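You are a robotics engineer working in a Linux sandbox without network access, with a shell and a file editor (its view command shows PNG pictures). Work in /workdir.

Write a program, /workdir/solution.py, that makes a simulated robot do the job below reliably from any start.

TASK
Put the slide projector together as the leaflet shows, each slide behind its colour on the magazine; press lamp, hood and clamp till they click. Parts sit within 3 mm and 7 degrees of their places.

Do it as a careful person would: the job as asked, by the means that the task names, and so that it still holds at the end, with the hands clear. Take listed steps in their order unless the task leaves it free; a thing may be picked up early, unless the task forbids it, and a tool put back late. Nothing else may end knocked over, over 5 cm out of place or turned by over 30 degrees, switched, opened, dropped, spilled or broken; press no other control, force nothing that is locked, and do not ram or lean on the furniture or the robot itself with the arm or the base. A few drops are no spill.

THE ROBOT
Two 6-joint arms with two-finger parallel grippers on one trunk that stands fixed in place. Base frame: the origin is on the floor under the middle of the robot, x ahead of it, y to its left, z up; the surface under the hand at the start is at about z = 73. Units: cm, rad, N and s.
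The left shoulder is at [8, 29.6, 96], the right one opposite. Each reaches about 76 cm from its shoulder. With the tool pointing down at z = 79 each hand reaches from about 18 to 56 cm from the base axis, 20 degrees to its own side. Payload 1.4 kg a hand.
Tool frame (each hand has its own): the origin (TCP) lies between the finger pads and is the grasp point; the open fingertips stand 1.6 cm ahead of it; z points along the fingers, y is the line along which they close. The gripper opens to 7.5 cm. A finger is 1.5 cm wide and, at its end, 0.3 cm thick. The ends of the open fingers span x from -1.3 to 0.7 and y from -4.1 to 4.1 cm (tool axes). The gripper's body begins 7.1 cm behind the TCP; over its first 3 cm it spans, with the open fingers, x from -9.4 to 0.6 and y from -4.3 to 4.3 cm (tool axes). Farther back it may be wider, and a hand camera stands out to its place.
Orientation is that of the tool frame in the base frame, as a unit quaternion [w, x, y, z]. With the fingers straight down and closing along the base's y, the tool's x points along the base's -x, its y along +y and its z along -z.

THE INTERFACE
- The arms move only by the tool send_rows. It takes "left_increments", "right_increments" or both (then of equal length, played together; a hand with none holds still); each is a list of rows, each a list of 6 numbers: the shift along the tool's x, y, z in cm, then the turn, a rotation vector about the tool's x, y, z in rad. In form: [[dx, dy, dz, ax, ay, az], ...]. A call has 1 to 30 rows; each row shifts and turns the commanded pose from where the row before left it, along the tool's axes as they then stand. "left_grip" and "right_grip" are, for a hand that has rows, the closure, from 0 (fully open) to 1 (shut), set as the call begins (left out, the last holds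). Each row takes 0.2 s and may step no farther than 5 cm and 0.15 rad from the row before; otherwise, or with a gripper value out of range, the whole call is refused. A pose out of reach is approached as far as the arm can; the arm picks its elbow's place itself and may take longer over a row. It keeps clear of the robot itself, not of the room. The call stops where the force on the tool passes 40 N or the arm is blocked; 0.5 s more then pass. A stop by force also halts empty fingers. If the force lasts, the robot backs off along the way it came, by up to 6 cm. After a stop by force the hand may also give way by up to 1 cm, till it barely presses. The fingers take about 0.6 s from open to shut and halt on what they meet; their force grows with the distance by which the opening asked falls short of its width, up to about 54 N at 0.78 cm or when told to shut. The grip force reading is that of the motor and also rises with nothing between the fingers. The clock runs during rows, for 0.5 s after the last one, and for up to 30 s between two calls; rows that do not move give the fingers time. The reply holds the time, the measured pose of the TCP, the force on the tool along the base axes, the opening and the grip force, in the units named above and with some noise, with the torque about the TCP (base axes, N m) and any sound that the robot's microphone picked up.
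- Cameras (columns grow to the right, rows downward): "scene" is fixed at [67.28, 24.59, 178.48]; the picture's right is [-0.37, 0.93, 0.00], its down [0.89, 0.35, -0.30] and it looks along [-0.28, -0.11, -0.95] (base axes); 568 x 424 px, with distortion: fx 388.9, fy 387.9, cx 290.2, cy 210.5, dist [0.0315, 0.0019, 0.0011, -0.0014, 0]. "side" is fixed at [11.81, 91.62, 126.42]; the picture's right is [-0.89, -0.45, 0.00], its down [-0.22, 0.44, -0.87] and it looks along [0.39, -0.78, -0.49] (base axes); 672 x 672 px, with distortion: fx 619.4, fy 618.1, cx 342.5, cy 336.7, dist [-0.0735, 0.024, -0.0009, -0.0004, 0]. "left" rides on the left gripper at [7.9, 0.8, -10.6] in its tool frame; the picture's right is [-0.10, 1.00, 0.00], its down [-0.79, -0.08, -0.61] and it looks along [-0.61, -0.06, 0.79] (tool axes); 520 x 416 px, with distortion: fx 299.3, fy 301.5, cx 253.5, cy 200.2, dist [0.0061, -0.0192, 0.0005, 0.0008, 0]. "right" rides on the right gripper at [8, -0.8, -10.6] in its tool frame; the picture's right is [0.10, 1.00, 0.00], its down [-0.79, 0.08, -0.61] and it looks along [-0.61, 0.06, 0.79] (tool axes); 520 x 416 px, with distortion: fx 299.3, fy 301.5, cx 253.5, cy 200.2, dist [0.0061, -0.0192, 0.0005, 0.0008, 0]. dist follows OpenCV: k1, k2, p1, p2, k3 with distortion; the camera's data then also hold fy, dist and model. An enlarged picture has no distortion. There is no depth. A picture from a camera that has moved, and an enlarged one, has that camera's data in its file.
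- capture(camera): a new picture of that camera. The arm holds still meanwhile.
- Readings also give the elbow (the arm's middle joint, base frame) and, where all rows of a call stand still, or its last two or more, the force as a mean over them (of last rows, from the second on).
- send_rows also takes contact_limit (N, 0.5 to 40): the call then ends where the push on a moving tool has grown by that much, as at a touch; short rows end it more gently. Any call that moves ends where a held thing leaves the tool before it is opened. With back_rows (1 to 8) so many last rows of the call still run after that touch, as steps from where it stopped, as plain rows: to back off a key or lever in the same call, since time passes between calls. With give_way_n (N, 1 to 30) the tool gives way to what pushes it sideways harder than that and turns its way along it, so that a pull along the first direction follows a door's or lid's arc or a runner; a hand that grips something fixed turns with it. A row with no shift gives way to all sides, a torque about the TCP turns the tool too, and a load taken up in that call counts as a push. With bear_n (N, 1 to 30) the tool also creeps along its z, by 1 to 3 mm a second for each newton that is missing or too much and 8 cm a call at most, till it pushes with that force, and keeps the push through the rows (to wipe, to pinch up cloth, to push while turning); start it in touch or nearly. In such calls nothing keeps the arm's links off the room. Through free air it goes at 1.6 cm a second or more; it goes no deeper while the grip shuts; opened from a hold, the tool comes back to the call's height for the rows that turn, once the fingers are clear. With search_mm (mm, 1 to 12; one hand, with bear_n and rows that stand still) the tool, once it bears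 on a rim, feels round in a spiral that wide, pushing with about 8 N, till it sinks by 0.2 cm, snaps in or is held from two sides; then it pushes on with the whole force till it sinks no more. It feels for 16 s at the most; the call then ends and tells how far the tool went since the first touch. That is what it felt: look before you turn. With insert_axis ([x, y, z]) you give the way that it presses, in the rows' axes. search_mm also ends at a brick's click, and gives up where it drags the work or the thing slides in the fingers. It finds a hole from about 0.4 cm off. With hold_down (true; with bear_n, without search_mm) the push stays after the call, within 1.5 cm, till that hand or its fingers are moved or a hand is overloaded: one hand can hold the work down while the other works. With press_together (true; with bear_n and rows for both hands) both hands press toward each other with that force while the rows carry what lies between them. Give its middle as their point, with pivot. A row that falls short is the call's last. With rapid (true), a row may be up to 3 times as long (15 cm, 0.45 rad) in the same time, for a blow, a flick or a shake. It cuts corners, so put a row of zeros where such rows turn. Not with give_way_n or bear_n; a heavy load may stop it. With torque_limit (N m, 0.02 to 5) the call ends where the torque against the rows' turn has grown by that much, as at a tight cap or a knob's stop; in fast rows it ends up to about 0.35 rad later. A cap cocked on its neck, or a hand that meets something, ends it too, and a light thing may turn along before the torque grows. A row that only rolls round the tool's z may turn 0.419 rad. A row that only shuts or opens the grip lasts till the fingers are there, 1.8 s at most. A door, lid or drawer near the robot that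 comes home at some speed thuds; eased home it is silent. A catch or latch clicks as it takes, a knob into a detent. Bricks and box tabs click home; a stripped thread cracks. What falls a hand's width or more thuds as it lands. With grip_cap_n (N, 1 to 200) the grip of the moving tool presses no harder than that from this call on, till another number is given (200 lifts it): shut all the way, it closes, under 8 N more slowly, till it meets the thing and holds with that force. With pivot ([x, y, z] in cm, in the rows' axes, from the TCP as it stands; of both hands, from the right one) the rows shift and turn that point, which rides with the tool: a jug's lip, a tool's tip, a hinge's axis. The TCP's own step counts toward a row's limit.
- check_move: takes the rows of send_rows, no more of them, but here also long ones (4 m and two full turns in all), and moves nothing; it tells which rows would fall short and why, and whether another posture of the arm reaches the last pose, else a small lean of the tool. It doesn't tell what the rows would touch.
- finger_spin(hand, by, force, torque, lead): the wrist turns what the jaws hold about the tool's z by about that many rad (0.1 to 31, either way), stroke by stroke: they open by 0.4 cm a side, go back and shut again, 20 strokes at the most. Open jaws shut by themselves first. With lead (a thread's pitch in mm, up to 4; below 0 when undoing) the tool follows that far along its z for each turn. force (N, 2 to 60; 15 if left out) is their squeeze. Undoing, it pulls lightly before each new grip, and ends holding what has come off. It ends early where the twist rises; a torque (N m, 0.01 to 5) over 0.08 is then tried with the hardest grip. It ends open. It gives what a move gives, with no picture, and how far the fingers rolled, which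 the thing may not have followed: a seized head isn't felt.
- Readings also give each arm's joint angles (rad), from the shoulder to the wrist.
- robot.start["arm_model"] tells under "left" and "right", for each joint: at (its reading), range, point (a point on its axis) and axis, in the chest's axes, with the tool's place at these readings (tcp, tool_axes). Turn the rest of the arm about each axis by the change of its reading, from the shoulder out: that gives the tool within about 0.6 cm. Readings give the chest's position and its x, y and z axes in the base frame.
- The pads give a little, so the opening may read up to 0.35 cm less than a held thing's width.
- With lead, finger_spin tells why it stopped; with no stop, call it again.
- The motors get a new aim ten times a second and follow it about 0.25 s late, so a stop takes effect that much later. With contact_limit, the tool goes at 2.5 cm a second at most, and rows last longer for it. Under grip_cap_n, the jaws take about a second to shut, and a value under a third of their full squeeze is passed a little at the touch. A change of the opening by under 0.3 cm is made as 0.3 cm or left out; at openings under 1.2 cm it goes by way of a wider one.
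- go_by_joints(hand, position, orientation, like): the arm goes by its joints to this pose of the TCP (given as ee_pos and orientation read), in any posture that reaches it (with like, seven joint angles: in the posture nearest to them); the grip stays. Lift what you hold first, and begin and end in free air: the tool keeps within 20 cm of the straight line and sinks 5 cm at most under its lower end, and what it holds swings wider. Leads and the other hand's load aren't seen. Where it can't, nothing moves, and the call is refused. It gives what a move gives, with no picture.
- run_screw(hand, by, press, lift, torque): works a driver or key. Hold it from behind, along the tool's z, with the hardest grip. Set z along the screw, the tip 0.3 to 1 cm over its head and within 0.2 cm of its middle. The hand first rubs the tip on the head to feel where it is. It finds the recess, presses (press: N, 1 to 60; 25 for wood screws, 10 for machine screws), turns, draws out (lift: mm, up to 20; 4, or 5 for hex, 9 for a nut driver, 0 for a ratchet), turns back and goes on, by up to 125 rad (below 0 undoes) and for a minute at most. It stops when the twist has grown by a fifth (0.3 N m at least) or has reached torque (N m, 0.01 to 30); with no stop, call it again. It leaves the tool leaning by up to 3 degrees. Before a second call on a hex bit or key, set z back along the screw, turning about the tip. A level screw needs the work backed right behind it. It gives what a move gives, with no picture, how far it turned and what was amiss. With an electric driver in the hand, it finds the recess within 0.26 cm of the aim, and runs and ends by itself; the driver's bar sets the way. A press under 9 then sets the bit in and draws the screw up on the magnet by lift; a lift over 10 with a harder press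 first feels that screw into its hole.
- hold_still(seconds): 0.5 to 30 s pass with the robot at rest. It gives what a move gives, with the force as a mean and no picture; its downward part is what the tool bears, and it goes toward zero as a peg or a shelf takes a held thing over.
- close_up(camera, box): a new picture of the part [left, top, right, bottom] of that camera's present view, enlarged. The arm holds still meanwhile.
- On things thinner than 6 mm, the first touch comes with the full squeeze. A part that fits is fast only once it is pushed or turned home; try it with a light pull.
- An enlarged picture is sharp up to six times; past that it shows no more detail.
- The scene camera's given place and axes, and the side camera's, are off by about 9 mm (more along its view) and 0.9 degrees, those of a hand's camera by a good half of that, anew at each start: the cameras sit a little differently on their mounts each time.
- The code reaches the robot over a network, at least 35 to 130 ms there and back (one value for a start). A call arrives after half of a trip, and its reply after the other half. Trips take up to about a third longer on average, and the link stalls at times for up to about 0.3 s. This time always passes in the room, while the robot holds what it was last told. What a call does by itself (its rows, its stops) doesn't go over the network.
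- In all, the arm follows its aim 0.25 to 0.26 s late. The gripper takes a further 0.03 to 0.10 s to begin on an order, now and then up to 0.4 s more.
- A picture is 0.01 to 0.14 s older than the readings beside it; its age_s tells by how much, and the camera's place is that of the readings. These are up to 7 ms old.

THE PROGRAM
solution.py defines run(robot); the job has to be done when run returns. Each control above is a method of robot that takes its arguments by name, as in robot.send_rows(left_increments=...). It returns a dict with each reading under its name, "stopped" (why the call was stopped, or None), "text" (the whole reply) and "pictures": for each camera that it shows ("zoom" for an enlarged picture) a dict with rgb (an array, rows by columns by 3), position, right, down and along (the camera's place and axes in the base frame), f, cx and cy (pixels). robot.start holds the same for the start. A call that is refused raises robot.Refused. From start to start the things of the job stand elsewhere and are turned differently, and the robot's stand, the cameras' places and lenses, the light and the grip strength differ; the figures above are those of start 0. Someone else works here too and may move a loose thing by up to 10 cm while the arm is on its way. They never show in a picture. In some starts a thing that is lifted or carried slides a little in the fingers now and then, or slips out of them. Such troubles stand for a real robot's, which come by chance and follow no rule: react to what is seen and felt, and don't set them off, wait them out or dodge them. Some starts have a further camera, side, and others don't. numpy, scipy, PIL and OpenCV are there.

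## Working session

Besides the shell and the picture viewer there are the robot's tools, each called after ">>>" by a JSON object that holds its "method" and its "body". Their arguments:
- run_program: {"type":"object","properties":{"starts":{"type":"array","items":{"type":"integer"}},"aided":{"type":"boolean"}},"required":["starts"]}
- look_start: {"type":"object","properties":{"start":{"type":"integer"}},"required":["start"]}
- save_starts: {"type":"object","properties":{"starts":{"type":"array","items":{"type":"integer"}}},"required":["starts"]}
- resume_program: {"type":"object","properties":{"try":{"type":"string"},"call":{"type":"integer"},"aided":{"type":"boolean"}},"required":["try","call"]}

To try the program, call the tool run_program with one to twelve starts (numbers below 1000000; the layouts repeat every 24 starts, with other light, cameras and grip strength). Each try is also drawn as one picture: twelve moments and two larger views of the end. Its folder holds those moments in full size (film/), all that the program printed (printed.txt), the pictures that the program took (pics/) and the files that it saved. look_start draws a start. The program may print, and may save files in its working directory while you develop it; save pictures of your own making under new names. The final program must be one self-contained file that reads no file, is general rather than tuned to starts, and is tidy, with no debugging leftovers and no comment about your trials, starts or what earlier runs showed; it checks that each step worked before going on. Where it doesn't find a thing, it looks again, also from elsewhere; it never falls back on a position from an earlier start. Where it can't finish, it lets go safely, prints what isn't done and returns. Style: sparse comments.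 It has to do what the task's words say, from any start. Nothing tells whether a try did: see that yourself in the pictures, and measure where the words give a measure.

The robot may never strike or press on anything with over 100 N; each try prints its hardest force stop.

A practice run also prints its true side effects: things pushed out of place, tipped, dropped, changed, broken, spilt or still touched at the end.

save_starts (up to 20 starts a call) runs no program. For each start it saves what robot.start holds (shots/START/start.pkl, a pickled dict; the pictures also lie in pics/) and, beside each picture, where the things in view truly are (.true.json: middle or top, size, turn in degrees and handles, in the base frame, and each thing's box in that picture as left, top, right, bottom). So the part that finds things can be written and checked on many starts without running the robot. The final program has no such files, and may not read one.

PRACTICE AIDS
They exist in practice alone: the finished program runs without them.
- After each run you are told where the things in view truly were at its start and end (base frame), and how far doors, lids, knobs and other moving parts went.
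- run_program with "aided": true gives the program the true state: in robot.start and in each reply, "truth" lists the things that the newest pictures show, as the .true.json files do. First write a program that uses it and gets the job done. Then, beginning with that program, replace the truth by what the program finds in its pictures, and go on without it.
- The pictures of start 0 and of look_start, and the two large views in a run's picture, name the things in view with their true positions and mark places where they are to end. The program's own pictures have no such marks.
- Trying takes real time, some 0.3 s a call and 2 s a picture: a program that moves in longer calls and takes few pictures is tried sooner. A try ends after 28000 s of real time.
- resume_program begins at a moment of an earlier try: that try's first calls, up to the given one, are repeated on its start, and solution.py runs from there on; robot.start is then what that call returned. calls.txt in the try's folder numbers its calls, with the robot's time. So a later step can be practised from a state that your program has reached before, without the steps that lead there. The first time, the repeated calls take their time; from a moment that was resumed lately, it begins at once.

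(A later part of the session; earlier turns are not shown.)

```bash
cd /workdir && cat src/job.py
```

```text
class Seat:
    """Where a part belongs on its holder, the heights over it at which to stop and look, and where to press it."""

    def __init__(self, holder, place, stops, catch=None):
        self.holder, self.pose, self.stops, self.catch = holder, shift(place), stops, catch


def plate_seat(slot_name):
    return Seat('projector', (SLOTS[slot_name][0], AXIS_Y, AXIS_Z), (2.5,))


SEATS = {
    'lamp': Seat('projector', (SOCKET_X, AXIS_Y, DECK), (1.9,), catch=(0, 0, 6.0)),
    'mirror': plate_seat('mirror'), 'condenser 1': plate_seat('rear'), 'condenser 2': plate_seat('front'), 'filter': plate_seat('filter'),
    'hood': Seat('projector', (HOOD_X, AXIS_Y, DECK), (6.6, 1.2), catch=(0, 0, 8.56)),
    'lens': Seat('projector', (CRADLE_X + LENS_OFFSET, AXIS_Y, AXIS_Z), (2.4,)),
    'clamp': Seat('projector', (CRADLE_X, AXIS_Y, 5.25), (2.6,), catch=(0, 0, 3.77)),
    'magazine': Seat('projector', (*WELL, DECK), (1.2,))}
UNDER_HOOD = list(SEATS)[:5]
WEIGHTS = {'hood': 1.3, 'lens': 1.0, 'magazine': 0.5, 'lamp': 0.3}
PRESSES = [(9, 0), (13, 0), (17, 0.06), *product((21, 29), (0.06, 0.13, 0.2, 0.27))]
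GRIP, TRIES = 30, 16
SEARCH = [(0, 0), (0, 0), *circle(0.13, n=4)[[0, 2, 1, 3]], *circle(0.25, n=6)[[1, 4, 2, 5, 0, 3]]]


class Hands(Body):
    """Takes parts, sets them in and presses them home."""

    def __init__(self, robot):
        super().__init__(robot)
        self.failed, self.heeded = [], set()

    def post_witness(self, worker, point, poses):
        """Sets the other hand where its camera sees a point from the side; returns that arm if it could."""
        arm, world = self.other(worker), self.world
        busy = np.array([worker.skeleton(q) for q in [worker.q, *worker.solve(np.array(poses))[0]]])
        own = unit((point - apply(poses[-1], worker.mount[:3, 3])) * [1, 1, 0])
        scene = [(finger_model(round(worker.opening, 2)), poses[-1]), *world.scene([self.load(worker)])]
        targets = point + np.array(list(product((-1.5, 1.5), (-1.5, 1.5), (0, 1.5))))

        def cost(eye, T):
            if gap(arm.skeleton(arm.solve(T)[0]), busy) < 19:
                return np.inf
            return 3 * self.hidden(eye, targets, scene) + (unit((point - eye) * [1, 1, 0]) @ own) ** 2 + 0.5 * (apart(T, arm.pose)[0] > 12)

        T, least = self.vantage(arm, point, (28, 38, 50), (40, 55), cost)
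        if self.sees(arm, point) and cost(arm.camera.pose[:3, 3], arm.pose) < least + 0.3:
            return arm
        return arm if self.visit(arm, T, least) else None

    def heed(self, thing):
        """Raises, once for each, if the last view missed some large thing other than this one."""
        for other in set(self.world.missed) - self.heeded - {thing}:
            self.heeded.add(other)
            raise Trouble(f'the {other.name} is not where it was')

    def approach(self, thing, plan):
        """Brings a hand over a thing and plans again on what it sees there, shunning grasps that have failed."""
        grasps = grasps_of(thing.kind)
        bias = np.zeros((2, len(grasps.poses)))
        for name, a, T in self.failed:
            bias[a] += 1.5 * (name == thing.name) * (np.abs(grasps.poses - T)[:, :3] < [0.4, 0.4, 0.4, 1.0]).all((1, 2))
        move = plan(bias)
        for _ in range(3):
            arm = self.arms[move.a] if np.isfinite(move.cost) else None
            if arm:
                bias[move.a, move.g] -= 0.5
                self.hover(thing, move)
            if not any(f.good or (f.fair and (n or thing.parent)) for n, f in enumerate(islice(self.views_of(thing), 2))):
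                raise Lost(thing)
            move = plan(bias)
            if np.isfinite(move.cost) and self.arms[move.a] is arm:
                return move
            if not np.isfinite(move.cost) and not arm:
                break
        raise Trouble(f'there is no way to take the {thing.name}')

    def hover(self, thing, move):
        """Brings a hand to the top of its way down to a grasp; returns that way."""
        arm, (T, opening) = self.arms[move.a], move.first.tool(move.a, move.g)
        way = self.clear_above(arm, raised(T, BACK_OFF * way_out(T)), opening)[::-1]
        self.failed.append((thing.name, move.a, move.first.grasps.poses[move.g]))
        distance, angle = apart(arm.pose, way[0])
        if distance > 2 or angle > 0.15:
            self.travel(arm, way[0], max(opening, 4.0))
        self.failed.pop()
        return way

    def close_on(self, thing, move, force):
        """Goes down on a thing and shuts the fingers; returns the tool's pose in the thing's frame."""
        arm, station = self.arms[move.a], move.first
        (T, opening), width = station.tool(move.a, move.g), station.grasps.widths[move.g]
        way, skew, before = way_out(T), station.skews[station.best[move.a, move.g]], thing.pose
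        down = self.hover(thing, move)
        self.failed.append((thing.name, move.a, station.grasps.poses[move.g]))
        self.move(arm, [*down, raised(T, 2.8 * way)], steady=True, opening=opening)
        result = self.inspect(arm, thing)
        if result.count > 60 and result.support < 0.25:
            raise Lost(thing)
        self.heed(thing)
        change = thing.pose @ inv(before)
        if thing.kind in ROUND:
            change = shift(thing.centre) @ frame(Rot.align_vectors(*[P[:3, :3] @ ROUND[thing.kind] for P in (thing.pose, before)])[0].as_matrix()) @ shift(-apply(before, thing.model.centre))
        if apart(change @ T, T)[0] > 1.2:
            raise Shifted(f'the {thing.name} has moved')
        T = change @ T
        self.move(arm, [raised(T, 2.2 * way), T], 0.4, steady=True, lag=0.6)
        if apart(arm.pose, T)[0] > 0.22:
            self.move(arm, [T], steady=True, lag=0.6)
        if apart(arm.pose, T)[0] > 0.45:
            raise Trouble(f'the fingers met something at the {thing.name}')
        if (apply(T, HULL)[:, 2] - self.world.level(T[:3, 3])).min() < 0.15:
            self.feel(arm, raised(T, -0.3 * EZ))
        self.grip(arm, 0, grip_cap_n=force)
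        for _ in range(3):
            if skew and arm.opening > width + 0.1:
                self.grip(arm, min(arm.opening + 0.6, 7.5))
                self.grip(arm, 0)
        if not -0.5 < arm.opening - width < (1.5 if skew else 0.04 if thing.parent and width < 1 else 0.3) or arm.opening < 0.5 * width:
            self.grip(arm, min(max(opening, arm.opening + 0.6), 7.5))
            raise Trouble(f'the fingers did not close on the {thing.name}')
        self.failed.pop()
        off = inv(arm.pose) @ T
        return station.grasps.poses[move.g] @ inv(shift(off[0, 3], 0, off[2, 3]) @ turn(EY, rotvec(off)[1]))

    def pick(self, thing, move):
        """Takes and lifts a part; tells whether it lies square in the fingers."""
        arm, skew = self.arms[move.a], move.first.skews[move.first.best[move.a, move.g]]
        grasp, holder = self.close_on(thing, move, GRIP), thing.parent
        pose, excess = arm.pose @ inv(grasp), max(arm.opening + 0.05 - move.first.grasps.widths[move.g], 0)
        tips, rest = apply(arm.pose, [0, 0, 0.7]), np.clip(excess / 2.2, 0, abs(skew))
        pose = shift(tips) @ turn(EZ, -np.sign(skew) * rest) @ shift(-tips) @ pose
        cov = both(arm.pose) @ spread([0.1, 0.03, 0.1], [1.2, 2, 1.2]) @ both(arm.pose).T + spread([0.3, 0.3, 0.1], [2, 2, 2 + 30 * rest]) * bool(skew)
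        self.world.put(thing.name, pose, carry(tips, pose[:3, 3]) @ cov @ carry(tips, pose[:3, 3]).T, arm)
        arm.width, arm.aim, start = arm.opening, bent(arm, arm.aim, -WEIGHTS.get(thing.kind, 0) * EZ), arm.pose
        self.move(arm, [raised(start, 2.2 * EZ)], 0.8)
        if holder and holder not in self.heeded:
            result = self.world.measure(self.look(arm, thing.centre, 9), arm.camera, holder)
            if result.count > 100 and result.support < 0.25:
                self.heeded.add(holder)
                self.move(arm, [start], 0.4)
                self.open_and_leave(arm, thing, holder)
                raise Trouble(f'the {thing.name} takes the {holder.name} along')
        self.move(arm, self.clear_above(arm, arm.pose, arm.opening))
        return excess < 0.3

    def shove(self, thing, stroke):
        """Pushes or draws a part along with the fingertips; it then has to be found anew."""
        arm, (T, opening), last = self.arms[stroke.a], stroke.first.tool(stroke.a, 0), unit(stroke.way[-1] - stroke.way[-2])
        self.move(arm, [*self.hover(thing, stroke), raised(T, 0.2 * stroke.force * EZ)], steady=True, opening=opening)
        aims = [pushing(arm, raised(T, way), stroke.force * (0.4 * way.any() * last - EZ)) for way in stroke.way]
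        self.send(arm, paced([arm.aim, arm.reading(T), *aims], 0.45))
        self.relax(arm)
        thing.local, T = stroke.second.pose, raised(arm.pose, EZ if stroke.force else -1.5 * last)
        self.move(arm, [T, *self.clear_above(arm, arm.true(within_reach(arm, raised(T, 4 * EZ))), opening)], 0.8)
        self.world.forget(thing)

    def set_in(self, arm, thing, move, slack):
        """Lowers a held part into a station under the eye of both cameras, feeling about if it meets a rim."""
        world, station, holder = self.world, move.second, move.second.holder
        pose = station.poses[station.best[move.a, move.g]]
        relative = inv(holder.pose) @ pose if holder else pose
        target = lambda: holder.pose @ relative if holder else relative
        tool = lambda height, aside=(0, 0): raised(target(), [*aside, height]) @ inv(thing.local)
        height = lambda: thing.pose[2, 3] - target()[2, 3]
        stage = self.clear_above(arm, tool(station.stops[0] + 1), arm.opening)
        self.travel(arm, stage[-1])
        witness = self.post_witness(arm, apply(target(), thing.model.centre) + station.stops[-1] * EZ, stage[::-1] + [tool(0)])

        def watch():
            since = world.looks
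            for eye in (arm, witness) if witness else (arm,):
                self.inspect(eye, thing, (thing.centre + apply(target(), thing.model.centre)) / 2)
                if eye is arm:
                    self.heed(thing)
            if holder and max(t.seen for t in (holder, *world.riders(holder.parent or holder))) <= since:
                raise Trouble(f'the {holder.name} is not where it was')
            if clearance(tool(0), hand_at(arm.opening), TIGHT - 0.2, world.scene([thing]))[0] < 0 or arm.solve(tool(0))[1] < 0:
                raise Shifted(f'the {thing.name} has slid in the fingers')
            if not holder and clearance(raised(target(), 0.7 * EZ), thing.model.skin(0.8), 0.25, world.scene([thing]))[0] < 0:
                raise Shifted(f'the place for the {thing.name} is no longer free')

        def sink(rim, floor, aside):
            step = np.clip(arm.read[2, 3] - pushing(arm, arm.pose, -4 * EZ)[2, 3], 0.9, 1.5)
            while True:
                self.feel(arm, tool(max(rim - step, floor - 0.5), aside))
                if floor + slack < height() > rim - step + 0.4:
                    self.bear(arm, tool(height(), aside), 5.0)
                if height() < floor + slack or height() > rim - 0.25:
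                    return height() < floor + slack
                rim = height()

        watch()
        self.move(arm, self.clear_above(arm, tool(station.stops[0] + 1), arm.opening)[::-1], 2.0)
        for stop, floor in zip(station.stops, [*station.stops[1:], 0]):
            for aside in SEARCH if holder else SEARCH[:1]:
                self.move(arm, [raised(arm.pose, max(stop - height(), 0) * EZ), tool(stop, aside)], 0.8, steady=True)
                watch()
                for _ in range(3):
                    if np.linalg.norm((thing.pose @ inv(thing.local) - tool(stop, aside))[:2, 3]) > (0.09 if holder else 0.3):
                        self.move(arm, [tool(stop, aside)], steady=True)
                if sink(stop - 0.5, floor, aside) or not holder:
                    break
            else:
                raise Misfit(f'the {thing.name} does not go in')
        return target()

    def open_and_leave(self, arm, thing=None, holder=None):
        arm.aim = bent(arm, arm.aim, WEIGHTS.get(thing and thing.kind, 0) * EZ)
        self.relax(arm)
        self.grip(arm, min(arm.opening + 0.1 + 2 * DROP_GAP, 7.5))
        if thing:
            lever = carry(thing.centre, thing.pose[:3, 3])
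            self.world.hand_over(thing, holder, lever @ spread(0.1, 2) @ lever.T)
        T = raised(arm.pose, BACK_OFF * way_out(arm.pose))
        self.feel(arm, raised(arm.pose, 1.8 * way_out(arm.pose)))
        self.move(arm, self.clear_above(arm, T, arm.opening))

    def press(self, thing, catch):
        """Presses a part home with shut fingertips, harder and harder and at last rocking it; tells whether it clicked."""
        point = lambda: apply(thing.pose, catch)
        T = np.array([on_tips(np.zeros(3), [heading(arm, point())], np.arange(0, 53, 7.5), range(-105, 106, 15)) for arm in self.arms])
        cost = np.array([ease(arm, raised(P, point()), 3) + 2 * np.arccos(-0.999 * P[:, 2, 2]) + 0.01 * gap(arm.pose[:3, 3], point()) for arm, P in zip(self.arms, T)])
        cost[clearance(raised(T, point() + 0.3 * EZ), hand_at(0), ROOM, self.world.scene([thing])).reshape(2, -1) <= 0] = np.inf
        if not np.isfinite(cost.min()):
            raise Trouble(f'there is no way to press the {thing.name}')
        arm, T = self.arms[cheapest(cost)[0]], T[cheapest(cost)]
        tool, clicks = lambda height: raised(T, point() + height * EZ), self.clicks
        self.travel(arm, self.clear_above(arm, tool(2), 3.0)[-1], 3.0)
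        self.inspect(arm, thing)
        self.move(arm, [tool(2), tool(0.6)], steady=True, opening=0)
        self.inspect(arm, thing)
        self.move(arm, [tool(0.5)], steady=True)
        with suppress(Trouble):
            self.send(arm, paced([arm.aim, arm.reading(tool(0)), pushing(arm, tool(0), -4 * EZ, inv(T)[:3, 3])], 0.3))
            for force, slant in PRESSES:
                if self.clicks == clicks and arm.force[2] < 34:
                    here = raised(tool(0), np.clip((arm.pose - tool(0))[:3, 3], [-0.4, -0.4, -2], [0.4, 0.4, 2]))
                    ways = [(0, 0), *circle(slant, n=12)[np.arange(13) % 12], (0, 0)]
                    self.send(arm, paced([arm.aim, *[pushing(arm, here, force * np.array([x, y, -1]), inv(T)[:3, 3]) for x, y in ways]], 0.7))
        self.relax(arm)
        self.move(arm, [tool(1.5), *self.clear_above(arm, tool(3), 3.0)], opening=3.0)
        return self.clicks > clicks

    def withdraw(self, arm):
        """Takes a hand up and out of whatever it is near."""
        with suppress(Trouble):
            if self.room(arm, [arm.pose], arm.opening)[0] < SAFE:
                way = 2.5 * EZ if self.load(arm) else BACK_OFF * way_out(arm.pose)
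                self.relax(arm)
                self.move(arm, self.clear_above(arm, arm.true(within_reach(arm, raised(arm.pose, way))), arm.opening), 0.8)


class Job(Hands):
    """Works through the leaflet's steps, checking each."""

    def __init__(self, robot):
        super().__init__(robot)
        self.seats, self.done, self.clicked = dict(SEATS), [], set()
        self.pulls, self.firm = 0, True

    def survey(self):
        self.world.take_stock(self.overview(), self.done)

    def locate(self, name):
        world = self.world
        if name not in world.things:
            self.survey()
        if name not in world.things and not self.search(name, world.last_seen.get(name, np.array([50, 0, TOP]))):
            raise Stuck(f'the {name} is nowhere to be seen')
        return world[name]

    def goal(self, thing):
        seat = self.seats[thing.name]
        holder = self.world[seat.holder]
        poses = [holder.pose @ seat.pose @ S for S in ALIKE[thing.kind]]
        if thing.kind in ('mirror', 'filter', *LABELS):
            extra = [0.5 * (S[0, 0] < 0) + 3 * (S[2, 2] < 0.5) * (thing.pose[2, 2] > 0.9) for S in ALIKE[thing.kind]]
        else:
            extra = [0.1 * apart(T, thing.pose)[1] for T in poses]
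        return Station(thing.kind, poses, DROP_GAP, extra, holder, seat.stops)

    def bring_near(self, *helps):
        """Pulls the projector by its gate to where the hands can work on it."""
        world, projector = self.world, self.world['projector']
        step = plan_pull(world, self.done, *helps) if helps or self.pulls < 4 else None
        if step is None or not np.isfinite(plan_haul(world, step, 0).cost):
            return
        self.pulls += 1
        end = projector.pose[:3, 3] + step
        move = self.approach(projector, lambda bias: plan_haul(world, step, bias))
        if np.linalg.norm(projector.pose[:3, 3] + step - end) > 1:
            return
        arm = self.arms[move.a]
        self.close_on(projector, move, 50)
        start, force = arm.pose, 10.0
        with suppress(Trouble):
            self.send(arm, paced([arm.aim, *[pushing(arm, raised(start, s * step), force * unit(step)) for s in np.linspace(0, 1, 6)]], 0.7))
            while (rest := (step - (arm.pose - start)[:3, 3]) @ unit(step)) > 0.8 and force < 32 and -arm.force @ unit(step) < 22:
                force += np.clip(2.5 * rest, 1.5, 5)
                self.send(arm, paced([arm.aim, pushing(arm, raised(start, step), force * unit(step))], 0.7))
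        projector.local = raised(projector.pose, (arm.pose - start)[:3, 3] * [1, 1, 0])
        world.filter.loosen(projector, spread([0.6, 0.6, 0], [0, 0, 4]))
        self.open_and_leave(arm)
        if sum(f.good for f in islice(self.views_of(projector), 2)) < 2:
            self.survey()

    def deliver(self, thing):
        """Takes a held part to its seat, or to a rest from which it can be taken better."""
        arm, seat, goal = thing.parent, self.seats[thing.name], self.goal(thing)
        self.inspect(arm, thing)
        move = plan_place(self.world, thing, goal, self.firm)
        if not np.isfinite(move.cost):
            raise Stuck(f'there is no way to put the {thing.name} down')
        clicks = self.clicks
        pose = self.set_in(arm, thing, move, 0.7 if seat.catch and move.second is goal else 0.3)
        self.open_and_leave(arm, thing, move.second.holder)
        if move.second.holder:
            lever = carry(apply(pose, thing.model.centre), pose[:3, 3])
            play = spread([0.06, 0.06, 0.2 if seat.catch else 0.06], 1.5) if move.second is goal else spread([0.2, 0.2, 0.06], 5)
            self.world.put(thing.name, pose, lever @ play @ lever.T, move.second.holder)
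        if self.clicks > clicks and move.second is goal:
            self.clicked.add(thing.name)

    def misfit(self, thing):
        """How far a part is from its seat: sideways and upward in cm, and in angle."""
        seat = self.seats[thing.name]
        goal = self.world[seat.holder].pose @ seat.pose
        off = thing.centre - apply(goal, thing.model.centre)
        angle = min(apart(thing.pose, goal @ S)[1] for S in ALIKE[thing.kind])
        if thing.kind in ROUND:
            angle = np.arccos(np.clip((thing.pose[:3, :3] @ ROUND[thing.kind]) @ goal[:3, :3] @ ROUND[thing.kind], -1, 1))
        return np.array([np.linalg.norm(off[:2]), off[2], np.degrees(angle)])

    def in_seat(self, thing, proud):
        """Looks at a part until two views show it in its seat, or all the views there are have been tried."""
        within = lambda: (self.misfit(thing) < [0.3, 0.3 + proud, 7]).all()
        if self.misfit(thing)[0] > 1.0:
            return False
        fits = []
        for result in self.views_of(thing):
            fits.append(result)
            if sum(f.fair for f in fits) >= 2 - (len(fits) > 2) and within():
                return True
        if not any(f.fair for f in fits):
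            raise Lost(thing)
        return within()

    def secure(self, thing):
        """Tells whether a part sits as it should, pressing it home if it has a catch."""
        catch = self.seats[thing.name].catch
        if catch and thing.name not in self.clicked:
            if not self.in_seat(thing, 0.6):
                return False
            if not any(self.press(thing, catch) for _ in range(2)):
                return False
            self.clicked.add(thing.name)
        return self.in_seat(thing, 0)

    def advance(self, name):
        """One step toward seating a part; true once it has been seen in its seat."""
        thing = self.locate(name)
        if not isinstance(thing.parent, Arm):
            if self.secure(thing):
                return True
            self.bring_near()
            thing, plan = self.locate(name), lambda bias: plan_pick(self.world, thing, self.goal(thing), bias)
            if not np.isfinite(plan(0).cost):
                self.bring_near(lambda: np.isfinite(plan(0).cost))
            move = self.approach(thing, plan)
            if isinstance(move, Stroke):
                return self.shove(thing, move)
            self.clicked.discard(name)
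            self.firm = self.pick(thing, move)
        self.deliver(thing)
        return False

    def persist(self, step, failure, tries=TRIES):
        """Repeats a step until it reports success, recovering from what goes wrong."""
        self.heeded.clear()
        for _ in range(tries):
            try:
                if step():
                    return
            except Trouble as trouble:
                print(trouble)
                self.recover(trouble)
        raise Stuck(failure)

    def fit_part(self, name):
        self.persist(lambda: self.advance(name), f'the {name} could not be fitted')
        self.done.append(name)

    def recover(self, trouble):
        for arm in self.arms:
            self.withdraw(arm)
        if isinstance(trouble, Lost) and trouble.thing.name != 'projector':
            self.world.forget(trouble.thing)
            self.world.refuted.append((trouble.thing.name, trouble.thing.centre))
        elif isinstance(trouble, (Misfit, NoWay)) and any(map(self.load, self.arms)):
            self.firm = False
        elif not isinstance(trouble, Shifted):
            with suppress(Trouble):
                self.survey()

    def read_labels(self):
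        """Gives each slide the slot behind the label of its colour."""
        magazine, costs = self.world['magazine'], np.zeros((len(SLIDE_SLOTS), len(LABELS)))
        spots = lambda xs, z: apply(magazine.pose, [[(x + d, -2.85, z + d) for d in (-0.2, 0, 0.2)] for x in xs])
        expected = np.array([SHADES[PAINTS[c]] - SHADES[PAINTS['beige']] for c in LABELS])
        eyes, read = [], np.zeros(len(SLIDE_SLOTS), bool)
        for _ in range(4):
            labels, scene = spots(SLIDE_SLOTS, 1.6), self.world.scene()
            cost = lambda eye, T: 4 * (unit(eye - labels[3, 1]) @ magazine.pose[:3, 1]) + 4 * self.hidden(eye, labels[:, 1], scene) + sum(gap(eye, e) < 10 for e in eyes)
            if not (arm := self.go_and_see(labels[3, 1], (22, 32, 45), (35, 50, 60), cost)):
                continue
            view = self.look(arm, labels[3, 1], 8)
            eyes.append(view.eye)
            if self.world.observe(view, arm.camera, magazine).good:
                colour = lambda P: np.median(shades(sample(view.rgb, view.project(P))), -2)
                seen = colour(spots(SLIDE_SLOTS, 1.6)) - colour(apply(magazine.pose, [(x, -2.85, 1.6) for x in SLIDE_SLOTS[1:] - 0.75]))
                clear = np.array([not self.hidden(view.eye, P, self.world.scene(hands=True)) for P in spots(SLIDE_SLOTS, 1.6)])
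                costs += clear[:, None] * np.linalg.norm((seen[:, None] - expected) * [0.5, 1, 1], axis=2)
                read |= clear
            slots, colours = linear_sum_assignment(costs)
            if read.all() and (colours == costs.argmin(1)).all():
                break
        if read.sum() < len(read) - 1:
            raise Trouble('the labels are not all in sight')
        self.seats |= {LABELS[c]: Seat('magazine', (SLIDE_SLOTS[k], 0, 2.875), (2.7,)) for k, c in zip(slots, colours)}
        return True

    def assemble(self):
        self.locate('projector')
        for arm in self.arms:
            with suppress(Trouble):
                self.get_bearings(arm)
        for name in SEATS:
            self.fit_part(name)
        self.persist(self.read_labels, 'the labels cannot be read', 4)
        for name in list(self.seats)[len(SEATS):]:
            self.fit_part(name)
        for name in list(self.seats)[len(UNDER_HOOD):]:
            self.done.remove(name)
            self.fit_part(name)

    def finish(self):
        """Puts down whatever is still held and takes the hands away."""
        for arm in self.arms:
            if thing := self.load(arm):
                with suppress(Trouble):
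                    move = plan_rest(self.world, thing)
                    if np.isfinite(move.cost):
                        self.set_in(arm, thing, move, 0.3)
                with suppress(Trouble):
                    drop = apply(thing.pose, thing.model.points)[:, 2].min() - self.world.level(thing.centre)
                    self.move(arm, [raised(arm.pose, -max(drop, 0.1) * EZ)], 0.5, contact_limit=8)
                with suppress(Trouble):
                    self.open_and_leave(arm, thing)
            self.withdraw(arm)
            with suppress(Trouble):
                self.park(arm)


def run(robot):
    job = Job(robot)
    try:
        job.assemble()
    except (Stuck, Trouble) as reason:
        print(reason)
    finally:
        job.finish()
        left = [name for name in (*SEATS, *LABELS) if name not in job.done]
        print('Not done: ' + ', '.join(left) if left else 'The projector is put together.')
```

```bash
cd /workdir && cat src/act.py; sed -n 250,272p src/plan.py
```

```text
SIGHT = np.radians(29)
SAFE, CEILING = 1.4, TOP + 10.5
STICK = np.array([3.5, 6, -8, 4, 2.5, 2.5]) / 1000
PADS = (0, 0, 0.7)
STIFFNESS = np.array([80, 80, 80, 20, 10, 10]) * 100.0


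class Trouble(Exception):
    """A step went otherwise than planned."""


class NoWay(Trouble):
    """An arm cannot get to a pose."""


class Misfit(Trouble):
    """A part does not go in as it is held."""


class Shifted(Trouble):
    """A part has been seen elsewhere than the plan took it to be."""


class Lost(Trouble):
    def __init__(self, thing):
        super().__init__(f'the {thing.name} is not where it was')
        self.thing = thing


class Stuck(Exception):
    """The job cannot go on."""


def between(A, B, share):
    return frame(A[:3, :3] @ rot(rotvec(A[:3, :3].T @ B[:3, :3]), share), A[:3, 3] + share * (B[:3, 3] - A[:3, 3]))


def apart(A, B):
    d = difference(A, B)
    return np.linalg.norm(d[:3]), np.linalg.norm(d[3:])


def paced(poses, speed):
    """Evenly spaced poses along a chain, closer at both ends."""
    lengths = np.array([max(d, 28 * a) for d, a in map(apart, poses, poses[1:])]) + 1e-6
    marks, total = np.concatenate([[0], np.cumsum(lengths)]), lengths.sum()
    out, at = [], 0.0
    while at < total - 1e-9:
        at = min(at + min(speed, 0.8 + 0.5 * at, 0.5 + 0.4 * (total - at)), total)
        k = min(np.searchsorted(marks, at), len(lengths)) - 1
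        out.append(between(poses[k], poses[k + 1], (at - marks[k]) / lengths[k]))
    return out


def shaken(arm, aims, sizes):
    """Aims with a slight wobble that keeps the joints from sticking."""
    phase = np.pi / 2 * (np.arange(len(aims))[:, None] + [0.5, 1.5, 1.5, 1.5, 0.5, 0.5])
    wobble = np.sign(np.sin(phase)) * STICK * np.reshape(sizes, (-1, 1))
    return [arm.kin.forward(q) for q in arm.kin.solve(np.array(aims))[0] + wobble]


def bent(arm, reading, force, point=PADS):
    """Where a force on a point of the tool takes the soft joints."""
    q = arm.kin.solve(reading)[0]
    axes, points, _ = arm.axes(q + arm.error[:6])
    levers = apply(arm.kin.forward(q + arm.error[:6]), point) - points
    return arm.kin.forward(q + np.cross(axes, levers) @ (force @ arm.stand[:3, :3]) / STIFFNESS)


def pushing(arm, T, force, point=PADS):
    """The aim that makes a tool which is held at a pose push with a given force."""
    return bent(arm, arm.reading(T), force, point)


def aimed(arm, point, yaw, zenith, distance):
    R = leaning(yaw, zenith - SIGHT)
    return frame(R, point - R @ (arm.mount[:3, 3] + distance * np.array([-np.sin(SIGHT), 0, np.cos(SIGHT)])))


def within_reach(arm, T):
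    for _ in range(4):
        q, spare, _ = arm.solve(T)
        if spare < 0.5:
            T = raised(T, (0.55 - spare) * 1.2 * unit(arm.kin.base - apply(T, arm.kin.wrist)) * [1, 1, 0])
    return np.clip(arm.solve(T)[0], arm.kin.range[:, 0] + 0.03, arm.kin.range[:, 1] - 0.03)


def gap(A, B):
    return np.linalg.norm(A.reshape(-1, 1, 3) - B.reshape(-1, 3), axis=-1).min()


class Body:
    """Moves the arms clear of all that is known, and looks through the cameras."""

    def __init__(self, robot):
        self.robot, self.world = robot, World(robot.start)
        self.arms, self.clicks, self.barred = self.world.arms, 0, []

    def call(self, name, **arguments):
        try:
            reply = getattr(self.robot, name)(**arguments)
        except self.robot.Refused as refusal:
            raise Trouble(f'a move was refused: {refusal}') from refusal
        for arm in self.arms:
            self.world.follow(arm, arm.take(reply))
        self.clicks += bool(re.search(r'heard:.*(snap|click)', reply['text']))
        return reply

    def send(self, arm, aims, opening=None, **options):
        """Commands poses, one a row, and keeps track of the last."""
        if opening is not None:
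            options[arm.side + '_grip'] = float(np.clip(1 - opening / 7.5, 0, 1))
        for k in range(0, len(aims), 30):
            chain = [arm.aim, *aims[k:k + 30]]
            rows = [[*S[:3, 3].tolist(), *rotvec(S).tolist()] for S in (inv(A) @ B for A, B in zip(chain, chain[1:]))]
            reply = self.call('send_rows', **{arm.side + '_increments': rows}, **options)
            arm.aim, stopped, short = chain[-1], reply['stopped'], 'out of reach' in reply['text']
            if stopped or short:
                arm.aim, arm.rests = arm.read, 0
            if (load := self.load(arm)) and opening is None and arm.opening < 0.6 * arm.width:
                self.world.forget(load)
                raise Trouble(f'the {load.name} slipped out of the fingers')
            if stopped:
                raise Trouble(f'the {arm.side} arm was stopped: {stopped}')
            if short:
                self.barred.append(aims[-1][:3, 3])
                raise NoWay(f'the {arm.side} arm fell short')

    def grip(self, arm, opening, **options):
        self.send(arm, [arm.aim] * 2, opening, **options)

    def move(self, arm, poses, speed=1.5, steady=False, lag=3.0, **options):
        """Moves through free air; a steady move ends in a dying wobble, and learns how far the tool rests off its aim, up to lag."""
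        aims = paced([arm.aim, *map(arm.reading, poses)], speed)
        if steady:
            aims += shaken(arm, aims[-1:] * 13, [*np.linspace(1.9, 0.7, 12), 0])
        self.send(arm, aims, **options)
        off = apart(arm.aim, arm.read)[0]
        if steady and off < lag:
            arm.rests = 1 + arm.rests * (off < 0.6)
            arm.aim = between(arm.aim, arm.read, max(1 / arm.rests, 0.3))
        elif off > 2.0:
            self.relax(arm)
            arm.aim, arm.rests = arm.read, 0
            raise Trouble(f'the {arm.side} arm was held up')

    def feel(self, arm, T):
        """Moves slowly, wobbling, toward a pose that may lie beyond a touch."""
        aims = paced([arm.aim, arm.reading(T)], 0.18)
        self.send(arm, shaken(arm, aims + aims[-1:] * 4, [1.1] * len(aims) + [1.1, 1.1, 0.8, 0]))

    def bear(self, arm, T, force):
        """Pushes straight down, wobbling, so that a bevel can draw a part in."""
        aims = paced([arm.aim, pushing(arm, T, -force * EZ)], 0.3)
        self.send(arm, shaken(arm, aims + aims[-1:] * 8, [1.3] * (len(aims) + 6) + [0.8, 0]))

    def relax(self, arm):
        self.send(arm, paced([arm.aim, arm.read], 1.5))

    def load(self, arm):
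        return next((t for t in self.world.things.values() if t.parent is arm), None)

    def outline(self, arm, opening):
        """Points on a hand and its load, with the room that each needs."""
        load, points, room = self.load(arm), hand_at(opening), np.minimum(ROOM, 0.7)
        skin = apply(load.local, load.model.skin(0.8)) if load else np.zeros((0, 3))
        return np.vstack([points, skin]), np.concatenate([room, np.zeros(len(skin))])

    def room(self, arm, poses, opening):
        return clearance(np.array(poses), *self.outline(arm, opening), self.world.scene([self.load(arm)]), NEAR)

    def clear_above(self, arm, T, opening):
        """Poses from T up to where there is room enough to travel."""
        poses = [arm.true(within_reach(arm, raised(T, h * EZ))) if h else T for h in np.arange(0, 17, 1.5)]
        low = np.array([apply(P, self.outline(arm, opening)[0])[:, 2].min() for P in poses])
        return poses[:np.argmax(np.minimum(self.room(arm, poses, opening), SAFE + 0.2) + 0.1 * np.minimum(low, CEILING)) + 1]

    def route(self, arm, end, opening):
        """Joint angles along the lowest arch to a pose that leaves room all the way."""
        q0, q1 = arm.q, arm.solve(end)[0]
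        count = int(max(np.abs(q1 - q0).max() / 0.08, apart(arm.pose, end)[0] / 2)) + 2
        line = [arm.true(q) for q in np.linspace(q0, q1, count)]
        low, high = sorted((line[0][2, 3], line[-1][2, 3]))
        ends, best = self.room(arm, [line[0], line[-1]], opening), None
        for level in (low, high, *(high + np.array([2, 4, 7, 10, 14, 20]))):
            heights = lambda T: np.arange(T[2, 3], level, 1.5)
            poses = [(line[0], z) for z in heights(line[0])] + [(T, max(T[2, 3], level)) for T in line] + [(line[-1], z) for z in heights(line[-1])[::-1]]
            way = [within_reach(arm, raised(T, (z - T[2, 3]) * EZ)) for T, z in poses]
            room = self.room(arm, [arm.true(q) for q in way], opening)
            short = (np.minimum(SAFE, np.minimum(*[e + 0.3 * np.arange(len(way))[::s] for e, s in zip(ends - 0.25, (1, -1))])) - room).max()
            if best is None or short < best[0]:
                best = short, way
            if short <= 0:
                break
        if best[0] > SAFE - 0.3:
            raise NoWay(f'the {arm.side} arm has no free way')
        return best[1]

    def other(self, arm):
        return self.arms[arm is self.arms[0]]

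    def travel(self, arm, end, opening=None):
        width = arm.opening if opening is None else opening
        way, other = self.route(arm, end, max(width, arm.opening)), self.other(arm)
        if gap(np.array([arm.skeleton(q) for q in way[::2] + way[-1:]]), other.skeleton(other.q)) < 16:
            self.park(other)
        self.move(arm, [*map(arm.true, way[1:-1]), end], 2.5 if self.load(arm) else 3.9, opening=opening)

    def park(self, arm):
        side = np.sign(arm.kin.base[1])
        T = frame(leaning(0), [42, 33 * side, 90]) if self.load(arm) else frame(leaning(1.3 * side, 0.25), [14, 60 * side, 101])
        if apart(arm.pose, T)[0] > 6:
            self.move(arm, [arm.true(q) for q in self.route(arm, T, arm.opening)[1:]], 3.9)

    def visit(self, arm, T, cost):
        """Takes an empty hand to a vantage; tells whether it got there."""
        with suppress(NoWay):
            if np.isfinite(cost):
                self.travel(arm, T, 7.5)
                return True
        return False

    def picture(self, arm, box):
        picture = self.robot.close_up(camera=arm.side, box=[int(v) for v in box])['pictures']['zoom']
        self.world.follow(arm, pose_of(picture) @ inv(arm.mount))
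        return View(picture, arm.camera.pose)

    def look(self, arm, point, radius):
        """A picture by a hand's camera that takes in a ball about a point."""
        lens, Q = arm.lens, apply(inv(arm.camera.pose), point)
        half = lens['size'] / 2 * np.clip(2 * radius * lens['f'] / Q[2] / lens['size'][1], 0.2, 0.8)
        middle = np.clip(Q[:2] / Q[2] * lens['f'] + [lens['cx'], lens['cy']], half, lens['size'] * [1, 0.81] - half)
        return self.picture(arm, [*(middle - half), *(middle + half)])

    def sees(self, arm, point):
        Q = apply(inv(arm.camera.pose), point)
        return 8 < Q[2] < 70 and abs(Q[0]) < 0.65 * Q[2] and -0.45 < Q[1] / Q[2] < 0.35

    def vantage(self, arm, point, distances, zeniths, extra):
        """The handiest pose from which a hand's camera sees a point, and its cost."""
        yaws = heading(arm, point) + np.radians(np.arange(-90, 91, 15))
        T = np.array([aimed(arm, point, *way) for way in product(yaws, np.radians(zeniths), distances)])
        cost = ease(arm, T, 0) + 0.01 * np.linalg.norm(T[:, :3, 3] - arm.pose[:3, 3], axis=1)
        cost += sum(2.0 * (np.linalg.norm(T[:, :3, 3] - P, axis=1) < 8) for P in self.barred)
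        k = np.flatnonzero(np.isfinite(cost))
        if len(k):
            cost[k] += np.where(self.room(arm, T[k], 7.5) > SAFE, [extra(apply(P, arm.mount[:3, 3]), P) for P in T[k]], np.inf)
        return T[cost.argmin()], cost.min()

    def go_and_see(self, *wishes):
        """Sends the empty hand with the best vantage there; returns its arm if it arrives."""
        T, cost, arm = min(((*self.vantage(arm, *wishes), arm) for arm in self.arms if not self.load(arm)), key=lambda choice: choice[1])
        return arm if self.visit(arm, T, cost) else None

    def overview(self):
        """The whole table in one sharp picture from the camera overhead."""
        for arm in self.arms:
            self.park(arm)
        wide = self.robot.capture(camera='scene')['pictures']['scene']
        view = View(wide, self.world.overhead.pose)
        table = np.array([[x, y, TOP + 1] for x in np.arange(24, 86, 2.0) for y in np.arange(-58, 72, 2.0)])
        uv = view.project(table)
        uv = uv[view.holds(uv, 0)]
        size = (view.size * view.f / np.median(view.depth(table)) / 9.5).astype(int)
        spaced = lambda values, k: np.clip(np.linspace(values.min(), values.max() - size[k], int(np.ptp(values) / (size[k] - 3)) + 1), 0, view.size[k] - size[k]).astype(int)
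        corners = [(x, y) for y in spaced(uv[:, 1], 1) for x in spaced(uv[(uv[:, 1] >= y) & (uv[:, 1] <= y + size[1]), 0], 0)]
        tiles = [self.robot.close_up(camera='scene', box=[*map(int, c), *map(int, c + size)])['pictures']['zoom'] for c in corners]
        return Survey(View(stitch(wide, tiles), view.pose))

    def find_fingers(self, arm):
        """Learns how the camera sits on the hand from the open fingers."""
        world, view = self.world, self.picture(arm, np.tile(arm.lens['size'], 2) * [0.25, 0.31, 0.73, 0.79])
        result = fit(view, finger_model(round(arm.opening, 2)), arm.pose, 2 * world.filter.doubt(world.seen_from(arm.camera, arm)) + BLUR)
        if result.support > 0.45:
            world.absorb(view, arm.camera, arm, result)
        return result.support > 0.45

    def get_bearings(self, arm):
        """Learns the errors of an arm from views of the projector and of the tray on its side."""
        world, known = self.world, self.find_fingers(arm)
        trays = sorted((t for t in world.things.values() if 'tray' in t.name), key=lambda t: np.linalg.norm(t.centre - arm.kin.base))
        for thing, swing in [(world['projector'], 0), (world['projector'], 60), *[(tray, -45) for tray in trays[:1]]]:
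            wish = heading(arm, thing.centre) - np.sign(arm.kin.base[1]) * np.radians(swing)
            T, cost = self.vantage(arm, thing.centre, [33], (30, 40, 50), lambda eye, T: 2 * abs(wrap(np.arctan2(-T[1, 0], -T[0, 0]) - wish)))
            if self.visit(arm, T, cost):
                known = known or self.find_fingers(arm)
                world.observe(self.look(arm, thing.centre, 16), arm.camera)

    def inspect(self, arm, thing, point=None):
        view = self.look(arm, thing.centre if point is None else point, min(thing.model.radius, 11) + 3.5)
        return self.world.observe(view, arm.camera, thing)

    def hidden(self, eye, targets, scene):
        return (cast(eye, unit(targets - eye), scene)[0] < np.linalg.norm(targets - eye, axis=1) - 0.7).mean()

    def views_of(self, thing):
        """Fits of a thing, first from where the hands are, then from other sides."""
        eyes = []
        for arm in sorted(self.arms, key=lambda arm: np.linalg.norm(arm.pose[:3, 3] - thing.centre)):
            if self.sees(arm, thing.centre):
                eyes.append(arm.camera.pose[:3, 3])
                yield self.inspect(arm, thing)
        for _ in range(3):
            targets, scene = apply(thing.pose, thing.model.skin(2.0)), self.world.scene([thing])
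            cost = lambda eye, T: 3 * self.hidden(eye, targets, scene) + sum(max(unit(eye - thing.centre) @ unit(e - thing.centre), 0) ** 6 for e in eyes)
            if arm := self.go_and_see(thing.centre, (22, 32, 45), (20, 35, 50), cost):
                eyes.append(arm.camera.pose[:3, 3])
                yield self.inspect(arm, thing)

    def search(self, name, hint):
        """Looks for a thing with the hands' cameras, beginning near a hint."""
        spots = [np.array([x, y, TOP]) for x in (34, 50, 66) for y in range(-40, 61, 20)]
        for point in [np.array([*hint[:2], TOP])] * 2 + sorted(spots, key=lambda P: np.linalg.norm(P - hint)):
            fresh = lambda eye, T: 2 * (gap(eye, np.array([arm.camera.pose[:3, 3] for arm in self.arms])) < 15)
            if arm := self.go_and_see(point, (30, 38), (10, 25, 40), fresh):
                view = self.look(arm, point, 16)
                self.world.observe(view, arm.camera)
                survey = Survey(view)
                for model, pose in self.world.scene(hands=True):
                    if not any(model is MODELS[tray] for tray in ('optics tray', 'slide tray')):
                        survey.take(model, pose, 0 if model is MODELS['projector'] else -1)
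                if self.world.discover(survey, arm.camera, name, 0.45):
                    return True
        return False
        T, room = (T[free], room[free]) if radius <= size + 0.1 else (T, room + free * (room >= radius - size - 1.1))
    spots, chosen = T[:, :3, 3], []
    for n, arm in enumerate(world.arms):
        reach = np.linalg.norm(spots[:, :2] - arm.kin.base[:2], axis=1)
        for P in spots[np.argsort(np.maximum(reach - 50, 0) ** 2 / 25 + np.maximum(34 - reach, 0) + 0.08 * np.linalg.norm(spots - thing.centre, axis=1) - room)]:
            if len(chosen) < count * (n + 1) and all(np.linalg.norm(P - Q) > 5 for Q in chosen):
                chosen.append(P)
    return chosen


def rests(world, thing, scene):
    """Stations at which a part can be put down to be taken anew."""
    kind, model, skin, out = thing.kind, thing.model, thing.model.skin(0.8), []
    for P in free_spots(world, thing, scene):
        poses = np.array([resting(model, (heading @ S)[:3, :3], P) for S in STANDS[kind] for heading in spins(EZ, 18)])
        room = clearance(raised(poses, 1.0 * EZ), skin, 0.8, scene)
        far = 0.015 * np.linalg.norm(P - thing.centre) + 1.0 * (P[2] > TOP + BOARD + 1)
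        for T in poses[room > 0]:
            if (world.level(apply(T, 0.3 * model.centre + 0.7 * model.corners)) == P[2]).all():
                out.append(Station(kind, [T @ S for S in twists(kind)], extra=far))
    for name, place, half, stop in HOLDERS:
        if name in world.things and kind in PLATES and 0.06 < half - model.high[0, 0] < 0.2:
            T = world[name].pose @ shift(place)
```

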